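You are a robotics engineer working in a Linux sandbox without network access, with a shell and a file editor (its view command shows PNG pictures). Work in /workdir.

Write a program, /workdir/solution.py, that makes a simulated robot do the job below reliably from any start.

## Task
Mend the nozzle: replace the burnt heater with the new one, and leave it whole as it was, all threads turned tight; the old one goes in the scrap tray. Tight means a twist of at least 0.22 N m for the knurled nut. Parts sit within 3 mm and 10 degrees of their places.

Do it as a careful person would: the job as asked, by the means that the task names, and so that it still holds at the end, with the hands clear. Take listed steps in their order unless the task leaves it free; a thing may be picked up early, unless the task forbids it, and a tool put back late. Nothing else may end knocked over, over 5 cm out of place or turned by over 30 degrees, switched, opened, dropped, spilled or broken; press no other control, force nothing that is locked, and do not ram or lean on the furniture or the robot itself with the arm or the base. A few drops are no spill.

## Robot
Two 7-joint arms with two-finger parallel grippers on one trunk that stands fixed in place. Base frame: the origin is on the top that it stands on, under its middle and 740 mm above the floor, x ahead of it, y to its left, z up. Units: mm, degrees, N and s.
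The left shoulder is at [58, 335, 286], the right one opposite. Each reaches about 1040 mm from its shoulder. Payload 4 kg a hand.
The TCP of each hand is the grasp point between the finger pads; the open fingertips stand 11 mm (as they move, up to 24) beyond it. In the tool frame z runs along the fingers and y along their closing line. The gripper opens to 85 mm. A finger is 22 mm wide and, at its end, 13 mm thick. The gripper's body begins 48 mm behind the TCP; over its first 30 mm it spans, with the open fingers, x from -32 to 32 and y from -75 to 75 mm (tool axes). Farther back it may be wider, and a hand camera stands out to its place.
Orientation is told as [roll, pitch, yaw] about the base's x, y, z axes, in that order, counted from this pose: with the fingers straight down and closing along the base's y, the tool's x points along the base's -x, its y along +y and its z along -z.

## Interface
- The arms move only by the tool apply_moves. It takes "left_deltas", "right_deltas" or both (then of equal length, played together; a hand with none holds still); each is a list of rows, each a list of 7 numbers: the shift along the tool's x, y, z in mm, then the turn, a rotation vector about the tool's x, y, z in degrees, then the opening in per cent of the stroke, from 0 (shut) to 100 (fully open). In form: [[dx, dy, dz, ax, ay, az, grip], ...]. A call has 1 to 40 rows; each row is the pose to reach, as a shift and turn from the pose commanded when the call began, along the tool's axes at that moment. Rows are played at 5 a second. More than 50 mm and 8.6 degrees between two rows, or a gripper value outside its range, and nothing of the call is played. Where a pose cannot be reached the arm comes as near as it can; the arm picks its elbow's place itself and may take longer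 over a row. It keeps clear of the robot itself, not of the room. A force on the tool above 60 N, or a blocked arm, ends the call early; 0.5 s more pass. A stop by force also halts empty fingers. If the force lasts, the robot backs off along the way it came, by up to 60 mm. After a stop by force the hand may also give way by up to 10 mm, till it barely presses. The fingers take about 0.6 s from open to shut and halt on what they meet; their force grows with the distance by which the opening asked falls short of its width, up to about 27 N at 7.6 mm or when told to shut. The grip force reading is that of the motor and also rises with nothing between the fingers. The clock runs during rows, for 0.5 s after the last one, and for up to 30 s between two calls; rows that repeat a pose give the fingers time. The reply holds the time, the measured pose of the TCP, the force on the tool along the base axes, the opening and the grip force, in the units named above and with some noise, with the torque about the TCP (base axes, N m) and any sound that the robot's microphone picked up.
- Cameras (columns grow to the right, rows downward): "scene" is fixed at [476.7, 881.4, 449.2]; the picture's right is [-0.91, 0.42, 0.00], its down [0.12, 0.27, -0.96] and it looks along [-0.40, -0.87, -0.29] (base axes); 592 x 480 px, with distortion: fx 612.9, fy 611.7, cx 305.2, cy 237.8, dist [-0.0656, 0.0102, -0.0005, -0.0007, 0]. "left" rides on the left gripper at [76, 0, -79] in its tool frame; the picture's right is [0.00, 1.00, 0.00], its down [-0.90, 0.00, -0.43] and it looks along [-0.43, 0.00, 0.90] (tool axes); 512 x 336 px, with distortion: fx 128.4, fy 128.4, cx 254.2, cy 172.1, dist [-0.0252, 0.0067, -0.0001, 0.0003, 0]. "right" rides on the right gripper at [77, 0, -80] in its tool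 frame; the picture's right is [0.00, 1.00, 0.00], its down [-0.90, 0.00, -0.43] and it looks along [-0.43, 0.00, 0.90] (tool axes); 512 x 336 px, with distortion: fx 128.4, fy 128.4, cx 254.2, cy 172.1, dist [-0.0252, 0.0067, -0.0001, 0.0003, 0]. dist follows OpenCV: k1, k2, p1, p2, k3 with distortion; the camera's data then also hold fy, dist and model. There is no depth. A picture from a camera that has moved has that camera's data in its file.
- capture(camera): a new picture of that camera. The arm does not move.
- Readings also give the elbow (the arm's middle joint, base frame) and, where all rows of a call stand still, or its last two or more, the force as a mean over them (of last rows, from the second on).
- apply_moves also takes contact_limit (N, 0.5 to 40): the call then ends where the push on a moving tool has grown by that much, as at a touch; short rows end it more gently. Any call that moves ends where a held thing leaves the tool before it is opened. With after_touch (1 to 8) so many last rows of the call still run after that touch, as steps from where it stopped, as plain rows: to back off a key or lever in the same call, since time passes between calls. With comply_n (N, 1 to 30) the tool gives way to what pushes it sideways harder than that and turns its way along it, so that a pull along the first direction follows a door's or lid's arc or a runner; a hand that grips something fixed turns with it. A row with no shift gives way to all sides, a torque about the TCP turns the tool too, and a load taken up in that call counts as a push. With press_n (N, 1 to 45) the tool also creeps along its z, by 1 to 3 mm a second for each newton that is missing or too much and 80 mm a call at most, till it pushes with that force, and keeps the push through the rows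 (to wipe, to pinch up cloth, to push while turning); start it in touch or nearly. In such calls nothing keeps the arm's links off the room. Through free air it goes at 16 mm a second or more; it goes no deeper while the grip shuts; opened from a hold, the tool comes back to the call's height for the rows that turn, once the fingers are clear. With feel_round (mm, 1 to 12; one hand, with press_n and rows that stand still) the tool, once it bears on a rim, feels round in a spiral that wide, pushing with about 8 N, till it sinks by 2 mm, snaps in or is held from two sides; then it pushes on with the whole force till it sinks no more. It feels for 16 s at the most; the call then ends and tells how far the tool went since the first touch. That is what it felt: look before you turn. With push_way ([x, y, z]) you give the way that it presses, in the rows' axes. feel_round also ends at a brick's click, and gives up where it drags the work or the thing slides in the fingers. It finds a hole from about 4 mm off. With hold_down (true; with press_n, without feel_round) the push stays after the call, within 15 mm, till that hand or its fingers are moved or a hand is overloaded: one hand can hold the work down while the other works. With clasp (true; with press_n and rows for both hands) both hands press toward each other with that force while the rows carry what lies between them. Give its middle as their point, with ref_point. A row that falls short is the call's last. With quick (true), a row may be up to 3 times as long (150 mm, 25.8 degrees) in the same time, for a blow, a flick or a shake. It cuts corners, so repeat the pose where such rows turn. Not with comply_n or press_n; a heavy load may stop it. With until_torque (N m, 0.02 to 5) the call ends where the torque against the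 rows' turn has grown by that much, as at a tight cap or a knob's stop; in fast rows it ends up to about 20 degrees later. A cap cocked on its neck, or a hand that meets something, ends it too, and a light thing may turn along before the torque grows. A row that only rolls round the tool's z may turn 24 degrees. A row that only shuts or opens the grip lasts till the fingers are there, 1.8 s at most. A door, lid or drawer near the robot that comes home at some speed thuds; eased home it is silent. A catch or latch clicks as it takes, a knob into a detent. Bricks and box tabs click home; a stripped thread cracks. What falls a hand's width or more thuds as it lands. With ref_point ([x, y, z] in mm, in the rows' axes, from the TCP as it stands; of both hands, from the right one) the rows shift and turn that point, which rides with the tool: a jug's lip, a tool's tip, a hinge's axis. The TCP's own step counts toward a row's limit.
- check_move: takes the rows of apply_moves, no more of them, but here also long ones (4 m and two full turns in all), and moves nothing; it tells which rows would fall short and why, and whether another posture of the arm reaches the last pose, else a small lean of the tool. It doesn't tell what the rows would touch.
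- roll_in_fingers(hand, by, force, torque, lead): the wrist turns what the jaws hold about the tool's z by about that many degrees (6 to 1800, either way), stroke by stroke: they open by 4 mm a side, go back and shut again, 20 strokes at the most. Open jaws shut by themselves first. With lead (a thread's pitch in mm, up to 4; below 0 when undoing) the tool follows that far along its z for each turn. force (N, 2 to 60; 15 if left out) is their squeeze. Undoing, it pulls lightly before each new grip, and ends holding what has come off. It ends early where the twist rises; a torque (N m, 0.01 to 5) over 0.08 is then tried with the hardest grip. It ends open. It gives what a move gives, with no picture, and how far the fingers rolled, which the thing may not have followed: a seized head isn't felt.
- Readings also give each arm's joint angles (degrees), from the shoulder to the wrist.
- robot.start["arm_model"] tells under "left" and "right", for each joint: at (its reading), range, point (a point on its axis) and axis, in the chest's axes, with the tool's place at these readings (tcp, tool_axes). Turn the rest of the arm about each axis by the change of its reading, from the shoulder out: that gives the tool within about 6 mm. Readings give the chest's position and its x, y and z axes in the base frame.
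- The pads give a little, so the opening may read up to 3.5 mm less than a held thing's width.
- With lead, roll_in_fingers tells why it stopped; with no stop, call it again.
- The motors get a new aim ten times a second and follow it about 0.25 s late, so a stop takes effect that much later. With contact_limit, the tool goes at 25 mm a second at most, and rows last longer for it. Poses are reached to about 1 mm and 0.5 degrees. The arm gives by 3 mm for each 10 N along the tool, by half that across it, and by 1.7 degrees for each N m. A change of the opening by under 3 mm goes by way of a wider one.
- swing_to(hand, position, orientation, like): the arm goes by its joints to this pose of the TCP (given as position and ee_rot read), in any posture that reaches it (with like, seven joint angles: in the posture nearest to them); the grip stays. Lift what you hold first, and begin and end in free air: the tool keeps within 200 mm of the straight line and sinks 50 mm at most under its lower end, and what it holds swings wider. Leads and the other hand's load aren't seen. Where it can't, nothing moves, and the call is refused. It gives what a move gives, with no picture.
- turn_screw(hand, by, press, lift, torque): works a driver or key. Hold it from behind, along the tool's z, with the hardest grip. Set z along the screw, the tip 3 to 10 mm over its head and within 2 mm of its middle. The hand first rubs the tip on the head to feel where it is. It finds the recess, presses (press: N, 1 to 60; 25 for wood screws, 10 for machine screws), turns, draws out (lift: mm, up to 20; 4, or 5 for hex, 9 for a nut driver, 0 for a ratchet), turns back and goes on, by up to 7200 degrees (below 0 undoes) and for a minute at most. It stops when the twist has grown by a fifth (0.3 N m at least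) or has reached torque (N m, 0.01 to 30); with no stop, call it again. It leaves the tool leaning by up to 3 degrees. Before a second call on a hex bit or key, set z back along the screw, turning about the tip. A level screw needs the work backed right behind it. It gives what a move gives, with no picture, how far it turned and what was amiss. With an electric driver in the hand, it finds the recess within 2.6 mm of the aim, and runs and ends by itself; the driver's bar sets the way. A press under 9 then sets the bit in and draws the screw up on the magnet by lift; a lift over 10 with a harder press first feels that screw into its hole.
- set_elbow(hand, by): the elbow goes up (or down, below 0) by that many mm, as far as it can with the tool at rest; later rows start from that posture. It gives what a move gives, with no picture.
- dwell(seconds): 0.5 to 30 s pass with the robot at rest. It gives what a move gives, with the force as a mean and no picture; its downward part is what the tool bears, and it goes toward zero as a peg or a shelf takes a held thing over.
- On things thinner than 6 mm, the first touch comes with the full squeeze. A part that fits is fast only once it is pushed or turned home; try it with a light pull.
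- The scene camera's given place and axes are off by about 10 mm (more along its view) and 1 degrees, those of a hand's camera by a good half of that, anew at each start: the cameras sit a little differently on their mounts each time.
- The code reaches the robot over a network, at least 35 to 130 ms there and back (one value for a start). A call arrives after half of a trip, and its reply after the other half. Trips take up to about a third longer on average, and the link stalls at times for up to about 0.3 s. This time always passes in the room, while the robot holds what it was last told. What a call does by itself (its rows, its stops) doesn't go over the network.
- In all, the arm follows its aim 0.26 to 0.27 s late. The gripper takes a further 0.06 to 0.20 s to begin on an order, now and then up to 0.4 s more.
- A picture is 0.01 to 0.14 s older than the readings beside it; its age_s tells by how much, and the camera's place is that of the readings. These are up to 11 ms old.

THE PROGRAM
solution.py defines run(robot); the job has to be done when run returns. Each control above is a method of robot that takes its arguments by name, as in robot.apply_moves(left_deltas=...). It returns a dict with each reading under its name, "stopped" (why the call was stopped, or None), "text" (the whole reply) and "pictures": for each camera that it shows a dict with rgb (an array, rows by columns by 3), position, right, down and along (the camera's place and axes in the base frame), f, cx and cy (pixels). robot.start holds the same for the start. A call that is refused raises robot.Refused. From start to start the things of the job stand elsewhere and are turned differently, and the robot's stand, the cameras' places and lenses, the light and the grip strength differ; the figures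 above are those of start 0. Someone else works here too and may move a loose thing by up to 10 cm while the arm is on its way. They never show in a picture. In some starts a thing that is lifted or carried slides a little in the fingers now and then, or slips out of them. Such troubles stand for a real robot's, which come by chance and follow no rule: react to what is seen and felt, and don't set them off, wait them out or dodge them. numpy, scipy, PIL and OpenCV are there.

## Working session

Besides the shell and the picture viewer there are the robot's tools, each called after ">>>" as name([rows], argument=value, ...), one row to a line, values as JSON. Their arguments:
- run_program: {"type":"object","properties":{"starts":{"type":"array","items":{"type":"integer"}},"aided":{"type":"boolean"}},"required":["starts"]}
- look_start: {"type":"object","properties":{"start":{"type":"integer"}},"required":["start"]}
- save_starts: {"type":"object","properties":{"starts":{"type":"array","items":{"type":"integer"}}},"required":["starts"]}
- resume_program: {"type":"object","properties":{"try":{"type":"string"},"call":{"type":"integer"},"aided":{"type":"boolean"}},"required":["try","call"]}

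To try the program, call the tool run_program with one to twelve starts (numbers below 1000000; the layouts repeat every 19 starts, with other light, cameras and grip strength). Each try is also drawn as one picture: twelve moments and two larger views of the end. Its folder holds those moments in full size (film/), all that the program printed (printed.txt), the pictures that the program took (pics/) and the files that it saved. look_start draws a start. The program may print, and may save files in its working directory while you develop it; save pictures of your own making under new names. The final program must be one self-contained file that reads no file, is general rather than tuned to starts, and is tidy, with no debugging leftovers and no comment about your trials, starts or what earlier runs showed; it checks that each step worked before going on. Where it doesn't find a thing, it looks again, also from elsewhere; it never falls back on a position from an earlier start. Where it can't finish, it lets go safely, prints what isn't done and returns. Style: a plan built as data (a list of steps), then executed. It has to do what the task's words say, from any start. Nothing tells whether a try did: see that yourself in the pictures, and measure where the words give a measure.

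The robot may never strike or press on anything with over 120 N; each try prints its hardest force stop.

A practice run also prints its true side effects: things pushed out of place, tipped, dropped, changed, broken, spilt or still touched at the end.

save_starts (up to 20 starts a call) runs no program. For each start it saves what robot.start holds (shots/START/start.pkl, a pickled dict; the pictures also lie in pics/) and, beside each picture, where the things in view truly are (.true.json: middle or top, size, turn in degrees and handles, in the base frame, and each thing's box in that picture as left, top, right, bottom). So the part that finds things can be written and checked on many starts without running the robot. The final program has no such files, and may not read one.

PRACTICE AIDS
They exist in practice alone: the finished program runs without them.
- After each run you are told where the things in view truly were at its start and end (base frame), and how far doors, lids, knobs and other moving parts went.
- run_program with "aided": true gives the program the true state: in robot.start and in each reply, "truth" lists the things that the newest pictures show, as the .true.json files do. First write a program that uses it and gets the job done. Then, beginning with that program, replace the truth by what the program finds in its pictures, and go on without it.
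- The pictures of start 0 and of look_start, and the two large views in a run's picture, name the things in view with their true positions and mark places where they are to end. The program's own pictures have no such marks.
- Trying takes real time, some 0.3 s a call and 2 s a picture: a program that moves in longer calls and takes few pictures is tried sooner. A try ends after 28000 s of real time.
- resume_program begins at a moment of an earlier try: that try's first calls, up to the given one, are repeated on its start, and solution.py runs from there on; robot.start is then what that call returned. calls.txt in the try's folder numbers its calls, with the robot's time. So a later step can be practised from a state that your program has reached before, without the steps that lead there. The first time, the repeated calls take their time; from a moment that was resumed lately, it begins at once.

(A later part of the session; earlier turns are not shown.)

>>> run_program(starts=[240,241,242,243])

```text
start 240: the program ran to its end; ended at 1152 s after 437 calls; force stops 0; side effects: none; picture: runs/052_start240/film.png
truly, at the start (base frame, mm): heater middle [202.0, 128.0, 25.0], turned 153.0 degrees; heat guard middle [80.0, 150.0, 80.0], turned 90.0 degrees; clamp ring middle [80.0, 150.0, 115.0], turned 90.0 degrees; knurled nut middle [80.0, 150.0, 126.0], turned 90.0 degrees; burnt heater middle [92.0, 150.0, 75.0], turned 90.0 degrees; scrap tray top [100.0, -130.0, 4.0], turned 87.0 degrees; scrap tray middle [100.0, -130.0, 15.0], turned 87.0 degrees
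truly, at the end (base frame, mm): heater middle [92.0, 150.0, 75.0], turned 92.0 degrees; heat guard middle [81.0, 149.0, 80.0], turned 83.0 degrees; clamp ring middle [80.0, 149.0, 114.0], turned 89.0 degrees; knurled nut middle [80.0, 150.0, 126.0], turned -53.0 degrees; burnt heater middle [111.0, -132.0, 29.0], turned 91.0 degrees
Step 1: look round the bench.
Step 2: find the nozzle.
Step 3: look at it from above.
Step 4: find the leaflet.
Step 5: measure the nozzle.
Step 6: find the scrap tray.
Step 7: find the new heater.
Step 8: unscrew the nut and set it aside.
Step 9: set the clamp ring aside.
Trouble: there is no clear way on for the ring.
Step 10: set the heat guard aside.
Trouble: there is no clear way on for the guard.
Step 11: put the burnt heater in the scrap tray.
Step 12: fit the new heater.
Step 13: refit the heat guard.
Trouble: the guard is not where it was.
Trouble: the guard did not come up: stopped in row 7 (right hand): the held thing left the tool; the commanded pose is now the measured one.
Trouble: the right arm did not get there: stopped in row 7 (right hand): the held thing left the tool; the commanded pose is now the measured one.
Trouble: the guard is upside down.
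Trouble: the guard did not come to rest at the height of the bench.
Trouble: the right arm did not get there: stopped in row 15 (right hand): the held thing left the tool; the commanded pose is now the measured one.
Step 14: refit the clamp ring.
Step 15: screw the nut on tight.
Step 16: take the hands away.
The nozzle is mended.

start 241: the program ran to its end; ended at 686 s after 261 calls; force stops 0; side effects: none; picture: runs/052_start241/film.png
truly, at the start (base frame, mm): heater middle [171.0, 355.0, 25.0], turned -155.0 degrees; heat guard middle [130.0, 200.0, 80.0], turned 90.0 degrees; clamp ring middle [130.0, 200.0, 115.0], turned 90.0 degrees; knurled nut middle [130.0, 200.0, 126.0], turned 90.0 degrees; burnt heater middle [142.0, 200.0, 75.0], turned 90.0 degrees; scrap tray top [150.0, -80.0, 4.0], turned 87.0 degrees
truly, at the end (base frame, mm): heater middle [142.0, 201.0, 75.0], turned 90.0 degrees; heat guard middle [130.0, 200.0, 80.0], turned 91.0 degrees; clamp ring middle [131.0, 200.0, 114.0], turned 84.0 degrees; knurled nut middle [130.0, 200.0, 126.0], turned 13.0 degrees; burnt heater middle [163.0, -80.0, 29.0], turned 100.0 degrees; scrap tray top [150.0, -80.0, 4.0], turned 87.0 degrees
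Step 1: look round the bench.
Step 2: find the nozzle.
Step 3: look at it from above.
Step 4: find the leaflet.
Step 5: measure the nozzle.
Step 6: find the scrap tray.
Step 7: find the new heater.
Step 8: unscrew the nut and set it aside.
Step 9: set the clamp ring aside.
Step 10: set the heat guard aside.
Step 11: put the burnt heater in the scrap tray.
Step 12: fit the new heater.
Trouble: the fingers missed the new heater.
Trouble: the right arm did not get there: there is no clear way.
Step 13: refit the heat guard.
Step 14: refit the clamp ring.
Step 15: screw the nut on tight.
Step 16: take the hands away.
The nozzle is mended.

start 242: the program ran to its end; ended at 1172 s after 416 calls; force stops 0; side effects: none; picture: runs/052_start242/film.png
truly, at the start (base frame, mm): heater middle [135.0, -548.0, 25.0], turned -22.0 degrees; heat guard middle [170.0, -250.0, 80.0], turned -90.0 degrees; clamp ring middle [170.0, -250.0, 115.0], turned -90.0 degrees; knurled nut middle [170.0, -250.0, 126.0], turned -90.0 degrees; burnt heater middle [158.0, -250.0, 75.0], turned -90.0 degrees; scrap tray top [150.0, 30.0, 4.0], turned -93.0 degrees; leaflet middle [383.0, -387.0, 133.0], turned -87.0 degrees; resin remover can middle [595.0, 130.0, 91.0], turned -78.0 degrees
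truly, at the end (base frame, mm): heater middle [159.0, -250.0, 75.0], turned -90.0 degrees; heat guard middle [171.0, -251.0, 80.0], turned -90.0 degrees; clamp ring middle [171.0, -250.0, 114.0], turned -89.0 degrees; knurled nut middle [170.0, -250.0, 126.0], turned -125.0 degrees; burnt heater middle [138.0, 31.0, 29.0], turned -90.0 degrees; scrap tray top [150.0, 30.0, 4.0], turned -93.0 degrees
Step 1: look round the bench.
Step 2: find the nozzle.
Step 3: look at it from above.
Step 4: find the leaflet.
Step 5: measure the nozzle.
Step 6: find the scrap tray.
Step 7: find the new heater.
Step 8: unscrew the nut and set it aside.
Step 9: set the clamp ring aside.
Step 10: set the heat guard aside.
Step 11: put the burnt heater in the scrap tray.
Step 12: fit the new heater.
Trouble: the new heater did not come up: stopped in row 7 (left hand): the held thing left the tool; the commanded pose is now the measured one.
Trouble: no arm has room to stand the new heater up.
Trouble: no arm has room to stand the new heater up.
Trouble: no arm has room to stand the new heater up.
Trouble: the fingers missed the new heater.
Step 13: refit the heat guard.
Step 14: refit the clamp ring.
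Step 15: screw the nut on tight.
Step 16: take the hands away.
The nozzle is mended.

start 243: the program ran to its end; ended at 520 s after 202 calls; force stops 0; side effects: none; picture: runs/052_start243/film.png
truly, at the start (base frame, mm): heater middle [32.0, -197.0, 25.0], turned -70.0 degrees; heat guard middle [120.0, -100.0, 80.0], turned -90.0 degrees; clamp ring middle [120.0, -100.0, 115.0], turned -90.0 degrees; knurled nut middle [120.0, -100.0, 126.0], turned -90.0 degrees; scrap tray top [100.0, 180.0, 4.0], turned -93.0 degrees; leaflet middle [343.0, -181.0, 133.0], turned -72.0 degrees; resin remover can middle [545.0, 280.0, 91.0], turned -78.0 degrees
truly, at the end (base frame, mm): heat guard middle [120.0, -100.0, 80.0], turned -85.0 degrees; clamp ring middle [121.0, -100.0, 114.0], turned -90.0 degrees; knurled nut middle [120.0, -100.0, 126.0], turned 107.0 degrees; burnt heater middle [90.0, 179.0, 29.0], turned -91.0 degrees; scrap tray top [100.0, 180.0, 4.0], turned -93.0 degrees
Step 1: look round the bench.
Step 2: find the nozzle.
Step 3: look at it from above.
Step 4: find the leaflet.
Step 5: measure the nozzle.
Step 6: find the scrap tray.
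Step 7: find the new heater.
Step 8: unscrew the nut and set it aside.
Step 9: set the clamp ring aside.
Step 10: set the heat guard aside.
Step 11: put the burnt heater in the scrap tray.
Step 12: fit the new heater.
Step 13: refit the heat guard.
Step 14: refit the clamp ring.
Step 15: screw the nut on tight.
Step 16: take the hands away.
The nozzle is mended.
```

View /workdir/runs/052_start240/film.png

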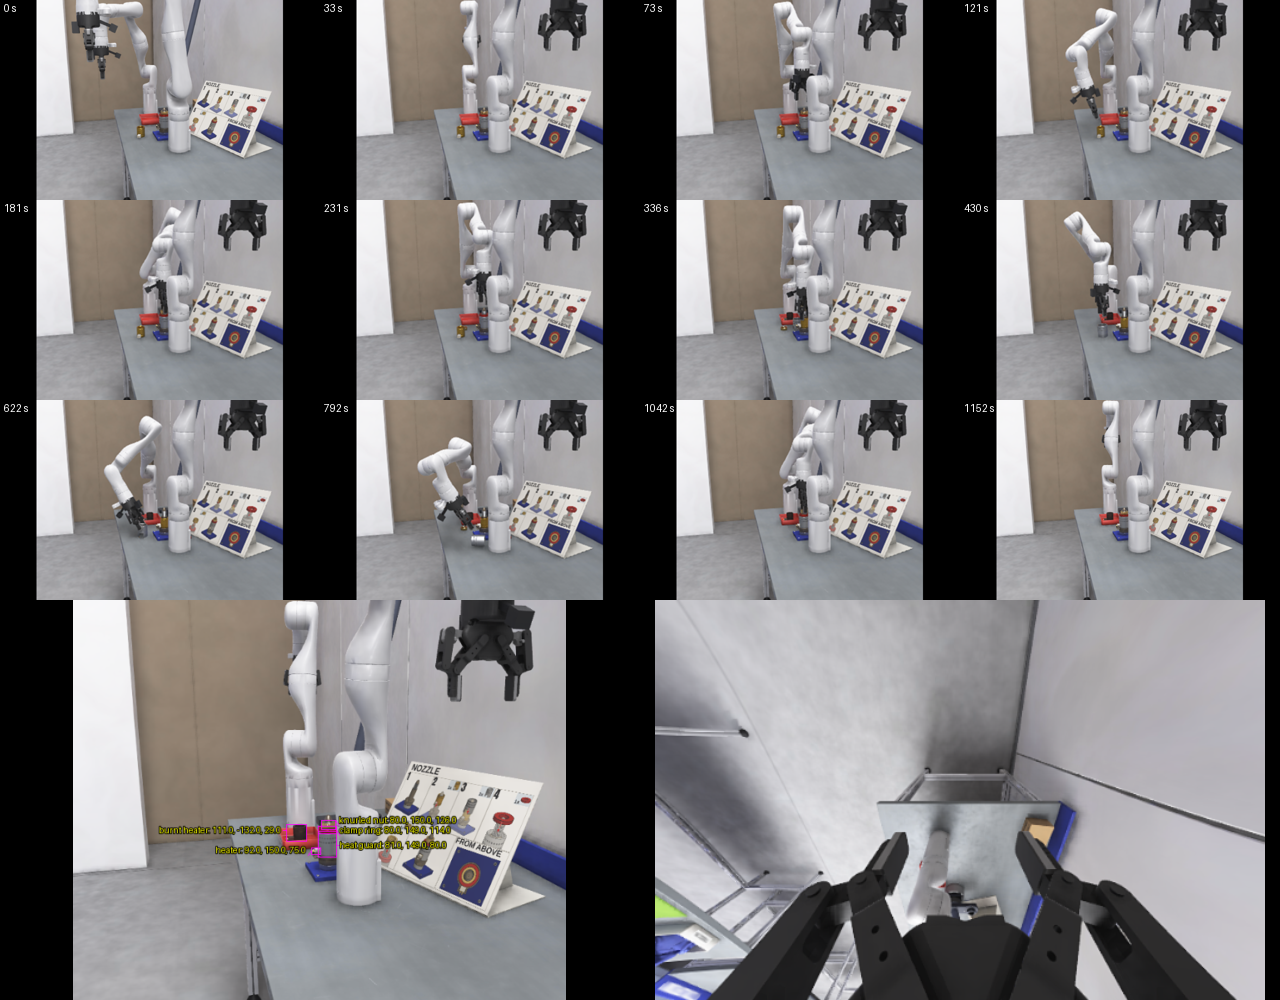

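View /workdir/runs/052_start243/film.png

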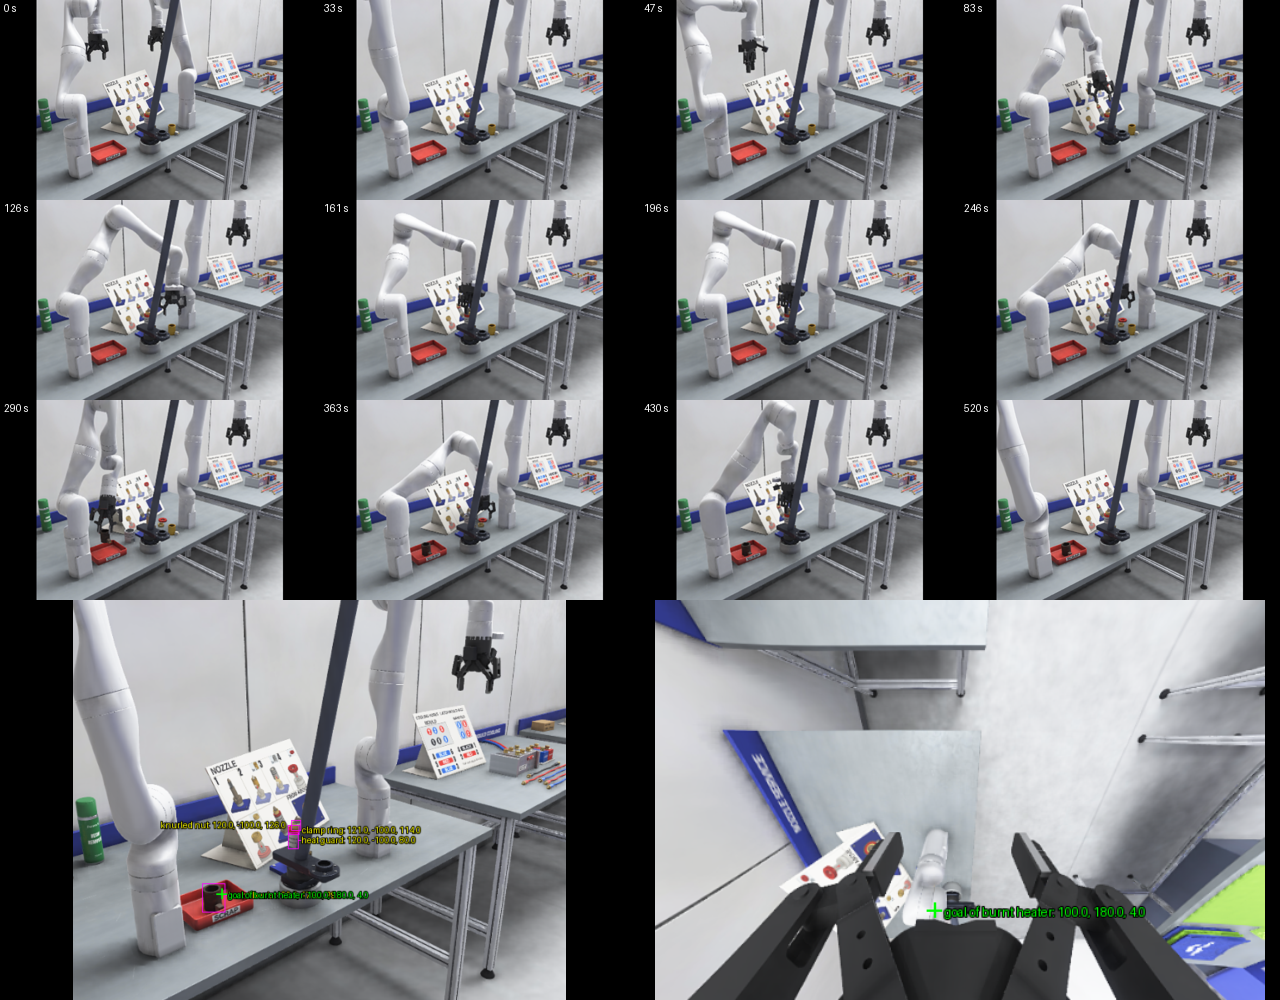

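```bash
cd /workdir; ls runs/052_start240 runs/052_start240/pics | head -30; tail -40 runs/052_start243/calls.txt | cut -c1-220
```

```text
runs/052_start240:
calls.txt
film
film.png
pics
printed.txt
solution.py

runs/052_start240/pics:
000_left.json
000_left.png
000_right.json
000_right.png
000_scene.json
000_scene.png
004_left.json
004_left.png
006_left.json
006_left.png
011_right.json
011_right.png
013_right.json
013_right.png
016_right.json
016_right.png
017_scene.json
017_scene.png
023_right.json
023_right.png
027_right.json
163 392.9 s apply_moves
164 394.9 s apply_moves
165 394.9 s check_move
166 397.7 s apply_moves
167 397.8 s capture
168 398.7 s apply_moves
169 402.0 s apply_moves
170 404.1 s apply_moves
171 404.2 s check_move
172 406.2 s apply_moves
173 408.5 s apply_moves
174 411.1 s apply_moves
175 414.2 s apply_moves
176 420.5 s apply_moves
177 423.5 s apply_moves
178 424.7 s apply_moves
179 430.1 s apply_moves
180 433.2 s apply_moves
181 434.4 s apply_moves
182 439.3 s apply_moves
183 442.4 s apply_moves
184 443.5 s apply_moves
185 449.5 s apply_moves
186 452.6 s apply_moves
187 458.9 s apply_moves
188 462.0 s apply_moves
189 467.2 s apply_moves
190 470.2 s apply_moves
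191 476.5 s apply_moves
192 485.4 s apply_moves
193 490.3 s apply_moves
194 494.3 s apply_moves
195 497.1 s apply_moves
196 501.4 s apply_moves
197 504.2 s apply_moves
198 506.5 s apply_moves
199 508.6 s apply_moves
200 508.7 s check_move
201 517.3 s apply_moves
202 520.5 s apply_moves
```

```bash
cd /workdir && ls runs/052_start243/pics/*.png | tail -9 && cat > dev/last.py <<'EOF'
# last.py DIR [n]: the last n pictures of a try, side by side
import sys,glob
from PIL import Image,ImageDraw
fs=sorted(glob.glob(sys.argv[1]+'/pics/*.png'))[-int((sys.argv[2:] or [6])[0]):]
out=Image.new('RGB',(3*512,336*((len(fs)+2)//3)))
for k,f in enumerate(fs):
    im=Image.open(f).convert('RGB').resize((512,336)); ImageDraw.Draw(im).text((3,3),f.split('/')[-1],fill=(255,0,255)); out.paste(im,(512*(k%3),336*(k//3)))
out.save('/tmp/last.png')
EOF
python dev/last.py runs/052_start243 6
```

```text
runs/052_start243/pics/136_left.png
runs/052_start243/pics/140_left.png
runs/052_start243/pics/148_left.png
runs/052_start243/pics/159_left.png
runs/052_start243/pics/167_left.png
runs/052_start243/pics/174_left.png
runs/052_start243/pics/182_left.png
runs/052_start243/pics/192_left.png
runs/052_start243/pics/199_left.png
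```

View /tmp/last.png

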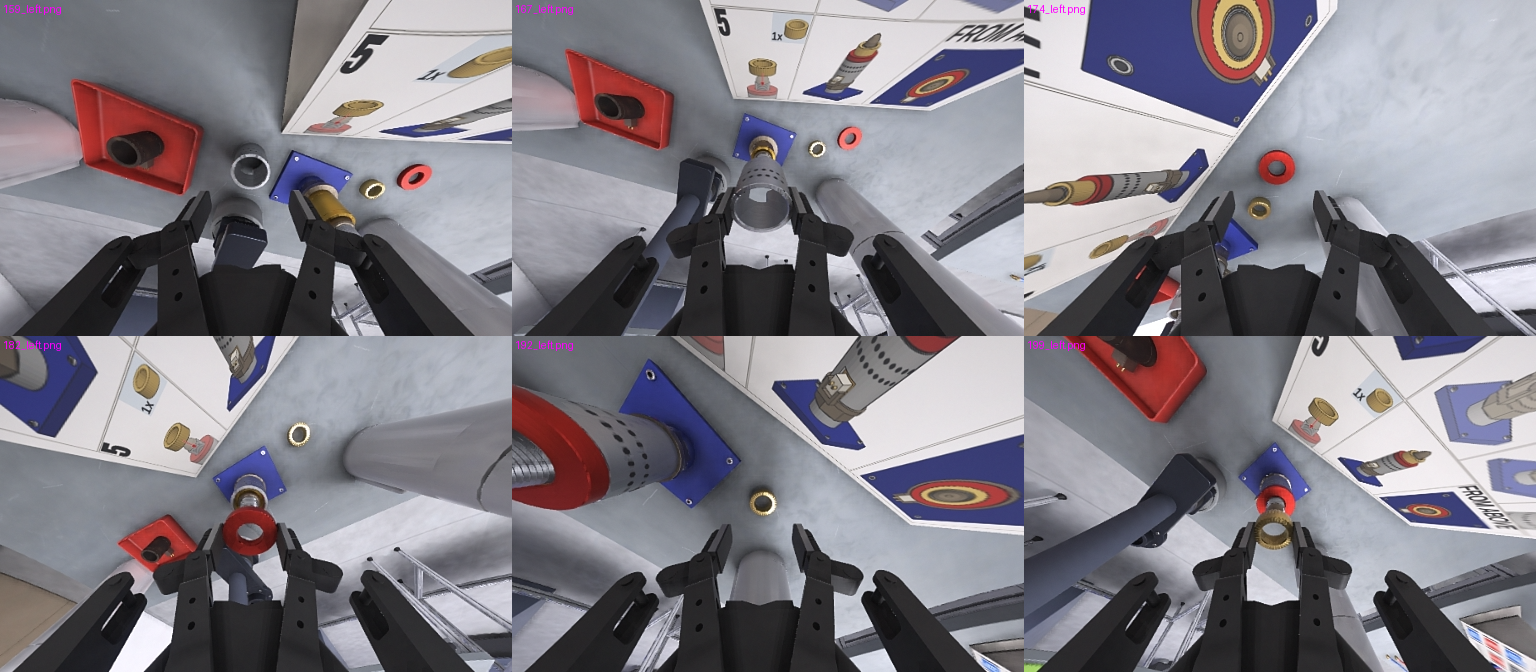

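>>> run_program(starts=[244,245,246,247,248,249,250,251])

```text
start 244: the program ran to its end; ended at 569 s after 203 calls; force stops 0; side effects: none; picture: runs/053_start244/film.png
truly, at the start (base frame, mm): heater middle [173.0, 166.0, 25.0], turned -7.0 degrees; heat guard middle [30.0, 100.0, 80.0], turned 90.0 degrees; clamp ring middle [30.0, 100.0, 115.0], turned 90.0 degrees; knurled nut middle [30.0, 100.0, 126.0], turned 90.0 degrees; burnt heater middle [42.0, 100.0, 75.0], turned 90.0 degrees; scrap tray top [50.0, -180.0, 4.0], turned 87.0 degrees
truly, at the end (base frame, mm): heater middle [42.0, 100.0, 75.0], turned 92.0 degrees; heat guard middle [29.0, 99.0, 80.0], turned 94.0 degrees; clamp ring middle [31.0, 100.0, 114.0], turned 119.0 degrees; knurled nut middle [30.0, 100.0, 126.0], turned 96.0 degrees; burnt heater middle [62.0, -177.0, 29.0], turned 104.0 degrees
Step 1: look round the bench.
Step 2: find the nozzle.
Step 3: look at it from above.
Step 4: find the leaflet.
Step 5: measure the nozzle.
Step 6: find the scrap tray.
Step 7: find the new heater.
Step 8: unscrew the nut and set it aside.
Step 9: set the clamp ring aside.
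Step 10: set the heat guard aside.
Step 11: put the burnt heater in the scrap tray.
Step 12: fit the new heater.
Step 13: refit the heat guard.
Step 14: refit the clamp ring.
Step 15: screw the nut on tight.
Step 16: take the hands away.
The nozzle is mended.

start 245: the program ran to its end; ended at 1153 s after 424 calls; force stops 0; side effects: none; picture: runs/053_start245/film.png
truly, at the start (base frame, mm): heater middle [156.0, -241.0, 25.0], turned -24.0 degrees; heat guard middle [120.0, -100.0, 80.0], turned -90.0 degrees; clamp ring middle [120.0, -100.0, 115.0], turned -90.0 degrees; knurled nut middle [120.0, -100.0, 126.0], turned -90.0 degrees; burnt heater middle [108.0, -100.0, 75.0], turned -90.0 degrees; scrap tray top [100.0, 180.0, 4.0], turned -93.0 degrees; leaflet middle [412.0, -119.0, 133.0], turned -70.0 degrees; resin remover can middle [545.0, 280.0, 91.0], turned -78.0 degrees
truly, at the end (base frame, mm): heater middle [108.0, -100.0, 75.0], turned -89.0 degrees; heat guard middle [120.0, -100.0, 80.0], turned -90.0 degrees; clamp ring middle [120.0, -101.0, 114.0], turned -93.0 degrees; knurled nut middle [120.0, -100.0, 126.0], turned -107.0 degrees; burnt heater middle [88.0, 182.0, 29.0], turned -95.0 degrees; scrap tray top [100.0, 180.0, 4.0], turned -93.0 degrees
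Step 1: look round the bench.
Step 2: find the nozzle.
Step 3: look at it from above.
Step 4: find the leaflet.
Step 5: measure the nozzle.
Step 6: find the scrap tray.
Step 7: find the new heater.
Step 8: unscrew the nut and set it aside.
Trouble: the left arm did not get there: stopped in row 9 (left hand): the held thing left the tool; the commanded pose is now the measured one.
Step 9: set the clamp ring aside.
Step 10: set the heat guard aside.
Step 11: put the burnt heater in the scrap tray.
Step 12: fit the new heater.
Trouble: the new heater did not come up: None.
Trouble: the new heater did not come up: stopped in row 7 (left hand): the held thing left the tool; the commanded pose is now the measured one.
Trouble: the new heater did not come up: stopped in row 7 (left hand): the held thing left the tool; the commanded pose is now the measured one.
Step 13: refit the heat guard.
Step 14: refit the clamp ring.
Trouble: the ring did not come up: stopped in row 7 (left hand): the held thing left the tool; the commanded pose is now the measured one.
Step 15: screw the nut on tight.
Trouble: the nut is upside down.
Trouble: no arm has room to stand the nut up.
Trouble: no arm has room to stand the nut up.
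Trouble: no arm has room to stand the nut up.
Trouble: the left arm did not get there: there is no clear way.
Step 16: take the hands away.
The nozzle is mended.

start 246: the program ran to its end; ended at 538 s after 204 calls; force stops 0; side effects: none; picture: runs/053_start246/film.png
truly, at the start (base frame, mm): heater middle [354.0, 26.0, 25.0], turned 2.0 degrees; heat guard middle [230.0, -250.0, 80.0], turned 90.0 degrees; clamp ring middle [230.0, -250.0, 115.0], turned 90.0 degrees; knurled nut middle [230.0, -250.0, 126.0], turned 90.0 degrees; burnt heater middle [242.0, -250.0, 75.0], turned 90.0 degrees; scrap tray top [250.0, -530.0, 4.0], turned 87.0 degrees; scrap tray middle [250.0, -530.0, 15.0], turned 87.0 degrees
truly, at the end (base frame, mm): heater middle [242.0, -250.0, 75.0], turned 90.0 degrees; heat guard middle [230.0, -251.0, 80.0], turned 90.0 degrees; clamp ring middle [230.0, -251.0, 114.0], turned 90.0 degrees; knurled nut middle [230.0, -250.0, 126.0], turned 108.0 degrees; burnt heater middle [263.0, -515.0, 29.0], turned 62.0 degrees; scrap tray top [250.0, -530.0, 4.0], turned 87.0 degrees; resin remover can middle [-195.0, -630.0, 91.0], turned 102.0 degrees
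Step 1: look round the bench.
Step 2: find the nozzle.
Step 3: look at it from above.
Step 4: find the leaflet.
Step 5: measure the nozzle.
Step 6: find the scrap tray.
Step 7: find the new heater.
Step 8: unscrew the nut and set it aside.
Step 9: set the clamp ring aside.
Step 10: set the heat guard aside.
Step 11: put the burnt heater in the scrap tray.
Step 12: fit the new heater.
Step 13: refit the heat guard.
Step 14: refit the clamp ring.
Step 15: screw the nut on tight.
Step 16: take the hands away.
The nozzle is mended.

start 247: the program ran to its end; ended at 552 s after 210 calls; force stops 0; side effects: none; picture: runs/053_start247/film.png
truly, at the start (base frame, mm): heater middle [176.0, 265.0, 25.0], turned -102.0 degrees; heat guard middle [80.0, 100.0, 80.0], turned 90.0 degrees; clamp ring middle [80.0, 100.0, 115.0], turned 90.0 degrees; knurled nut middle [80.0, 100.0, 126.0], turned 90.0 degrees; burnt heater middle [92.0, 100.0, 75.0], turned 90.0 degrees; scrap tray top [100.0, -180.0, 4.0], turned 87.0 degrees
truly, at the end (base frame, mm): heater middle [91.0, 100.0, 75.0], turned 92.0 degrees; heat guard middle [80.0, 100.0, 80.0], turned 89.0 degrees; clamp ring middle [79.0, 100.0, 114.0], turned 89.0 degrees; knurled nut middle [80.0, 100.0, 126.0], turned 45.0 degrees; burnt heater middle [113.0, -179.0, 29.0], turned 90.0 degrees; scrap tray top [100.0, -180.0, 4.0], turned 87.0 degrees
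Step 1: look round the bench.
Step 2: find the nozzle.
Step 3: look at it from above.
Step 4: find the leaflet.
Step 5: measure the nozzle.
Step 6: find the scrap tray.
Step 7: find the new heater.
Step 8: unscrew the nut and set it aside.
Step 9: set the clamp ring aside.
Step 10: set the heat guard aside.
Step 11: put the burnt heater in the scrap tray.
Step 12: fit the new heater.
Step 13: refit the heat guard.
Step 14: refit the clamp ring.
Step 15: screw the nut on tight.
Step 16: take the hands away.
The nozzle is mended.

start 248: the program ran to its end; ended at 526 s after 204 calls; force stops 0; side effects: none; picture: runs/053_start248/film.png
truly, at the start (base frame, mm): heater middle [197.0, -363.0, 25.0], turned -19.0 degrees; heat guard middle [170.0, -150.0, 80.0], turned -90.0 degrees; clamp ring middle [170.0, -150.0, 115.0], turned -90.0 degrees; knurled nut middle [170.0, -150.0, 126.0], turned -90.0 degrees; burnt heater middle [158.0, -150.0, 75.0], turned -90.0 degrees; scrap tray top [150.0, 130.0, 4.0], turned -93.0 degrees; leaflet middle [411.0, -65.0, 133.0], turned -91.0 degrees; resin remover can middle [595.0, 230.0, 91.0], turned -78.0 degrees
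truly, at the end (base frame, mm): heater middle [158.0, -149.0, 75.0], turned -90.0 degrees; heat guard middle [169.0, -150.0, 80.0], turned -95.0 degrees; clamp ring middle [169.0, -150.0, 114.0], turned -90.0 degrees; knurled nut middle [170.0, -150.0, 126.0], turned 107.0 degrees; burnt heater middle [138.0, 133.0, 29.0], turned -91.0 degrees; scrap tray top [150.0, 130.0, 4.0], turned -93.0 degrees
Step 1: look round the bench.
Step 2: find the nozzle.
Step 3: look at it from above.
Step 4: find the leaflet.
Step 5: measure the nozzle.
Step 6: find the scrap tray.
Step 7: find the new heater.
Step 8: unscrew the nut and set it aside.
Step 9: set the clamp ring aside.
Step 10: set the heat guard aside.
Step 11: put the burnt heater in the scrap tray.
Step 12: fit the new heater.
Step 13: refit the heat guard.
Step 14: refit the clamp ring.
Step 15: screw the nut on tight.
Step 16: take the hands away.
The nozzle is mended.

start 249: the program ran to its end; ended at 2185 s after 587 calls; force stops 0; side effects: none; picture: runs/053_start249/film.png
truly, at the start (base frame, mm): heater middle [54.0, -498.0, 25.0], turned -82.0 degrees; heat guard middle [170.0, -250.0, 80.0], turned -90.0 degrees; clamp ring middle [170.0, -250.0, 115.0], turned -90.0 degrees; knurled nut middle [170.0, -250.0, 126.0], turned -90.0 degrees; burnt heater middle [158.0, -250.0, 75.0], turned -90.0 degrees; scrap tray top [150.0, 30.0, 4.0], turned -93.0 degrees; leaflet middle [387.0, -261.0, 133.0], turned -89.0 degrees; resin remover can middle [595.0, 130.0, 91.0], turned -78.0 degrees; scrap tray middle [150.0, 30.0, 15.0], turned -93.0 degrees
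truly, at the end (base frame, mm): heater middle [158.0, -250.0, 75.0], turned -88.0 degrees; heat guard middle [134.0, -443.0, 30.0], turned 86.0 degrees; clamp ring middle [86.0, -142.0, 5.0], turned -100.0 degrees; knurled nut middle [170.0, -130.0, 8.0], turned -58.0 degrees; burnt heater middle [138.0, 31.0, 29.0], turned -90.0 degrees; scrap tray top [150.0, 30.0, 4.0], turned -93.0 degrees
Step 1: look round the bench.
Step 2: find the nozzle.
Step 3: look at it from above.
Step 4: find the leaflet.
Step 5: measure the nozzle.
Step 6: find the scrap tray.
Step 7: find the new heater.
Step 8: unscrew the nut and set it aside.
Step 9: set the clamp ring aside.
Step 10: set the heat guard aside.
Step 11: put the burnt heater in the scrap tray.
Step 12: fit the new heater.
Trouble: the new heater did not come up: stopped in row 7 (left hand): the held thing left the tool; the commanded pose is now the measured one.
Trouble: the left arm did not get there: there is no clear way.
Step 13: refit the heat guard.
Trouble: the guard did not come up: stopped in row 7 (left hand): the held thing left the tool; the commanded pose is now the measured one.
Trouble: the fingers missed the guard.
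Trouble: the guard is nowhere to be seen.
Trouble: the left arm did not get there: there is no clear way.
Trouble: the right arm did not get there: stopped in row 28 (right hand): the held thing left the tool; the commanded pose is now the measured one.
Trouble: the guard is upside down.
Trouble: the left arm did not get there: there is no clear way.
Trouble: the left arm did not get there: there is no clear way.
Trouble: the left arm did not get there: stopped in row 38 (left hand): the held thing left the tool; the commanded pose is now the measured one.
Trouble: the guard is not where it was.
Trouble: the guard did not come up: stopped in row 8 (left hand): the held thing left the tool; the commanded pose is now the measured one.
Trouble: the left arm did not get there: there is no clear way.
Trouble: the left arm did not get there: the arm fell short.
Not done: refit the heat guard; refit the clamp ring; screw the nut on tight; take the hands away.

start 250: the program ran to its end; ended at 611 s after 254 calls; force stops 0; side effects: none; picture: runs/053_start250/film.png
truly, at the start (base frame, mm): heater middle [40.0, -173.0, 25.0], turned -24.0 degrees; heat guard middle [170.0, -250.0, 80.0], turned -90.0 degrees; clamp ring middle [170.0, -250.0, 115.0], turned -90.0 degrees; knurled nut middle [170.0, -250.0, 126.0], turned -90.0 degrees; burnt heater middle [158.0, -250.0, 75.0], turned -90.0 degrees; scrap tray top [150.0, 30.0, 4.0], turned -93.0 degrees; leaflet middle [442.0, -266.0, 133.0], turned -99.0 degrees
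truly, at the end (base frame, mm): heater middle [158.0, -250.0, 75.0], turned -91.0 degrees; heat guard middle [170.0, -250.0, 80.0], turned -90.0 degrees; clamp ring middle [171.0, -250.0, 114.0], turned -90.0 degrees; knurled nut middle [170.0, -250.0, 126.0], turned -124.0 degrees; burnt heater middle [140.0, 32.0, 29.0], turned -90.0 degrees; scrap tray top [150.0, 30.0, 4.0], turned -93.0 degrees
Step 1: look round the bench.
Step 2: find the nozzle.
Step 3: look at it from above.
Step 4: find the leaflet.
Step 5: measure the nozzle.
Step 6: find the scrap tray.
Step 7: find the new heater.
Step 8: unscrew the nut and set it aside.
Step 9: set the clamp ring aside.
Step 10: set the heat guard aside.
Step 11: put the burnt heater in the scrap tray.
Step 12: fit the new heater.
Step 13: refit the heat guard.
Step 14: refit the clamp ring.
Step 15: screw the nut on tight.
Step 16: take the hands away.
The nozzle is mended.

start 251: the program ran to its end; ended at 577 s after 217 calls; force stops 0; side effects: none; picture: runs/053_start251/film.png
truly, at the start (base frame, mm): heater middle [33.0, -206.0, 25.0], turned 161.0 degrees; heat guard middle [170.0, -150.0, 80.0], turned -90.0 degrees; clamp ring middle [170.0, -150.0, 115.0], turned -90.0 degrees; knurled nut middle [170.0, -150.0, 126.0], turned -90.0 degrees; burnt heater middle [158.0, -150.0, 75.0], turned -90.0 degrees; scrap tray top [150.0, 130.0, 4.0], turned -93.0 degrees; leaflet middle [397.0, -192.0, 133.0], turned -93.0 degrees; resin remover can middle [595.0, 230.0, 91.0], turned -78.0 degrees
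truly, at the end (base frame, mm): heater middle [158.0, -150.0, 75.0], turned -89.0 degrees; heat guard middle [169.0, -149.0, 80.0], turned -91.0 degrees; clamp ring middle [170.0, -149.0, 114.0], turned -89.0 degrees; knurled nut middle [170.0, -150.0, 126.0], turned 104.0 degrees; burnt heater middle [138.0, 133.0, 29.0], turned -90.0 degrees; scrap tray top [150.0, 130.0, 4.0], turned -93.0 degrees
Step 1: look round the bench.
Step 2: find the nozzle.
Step 3: look at it from above.
Step 4: find the leaflet.
Step 5: measure the nozzle.
Step 6: find the scrap tray.
Step 7: find the new heater.
Step 8: unscrew the nut and set it aside.
Step 9: set the clamp ring aside.
Step 10: set the heat guard aside.
Step 11: put the burnt heater in the scrap tray.
Step 12: fit the new heater.
Trouble: the fingers missed the new heater.
Step 13: refit the heat guard.
Step 14: refit the clamp ring.
Step 15: screw the nut on tight.
Step 16: take the hands away.
The nozzle is mended.
```

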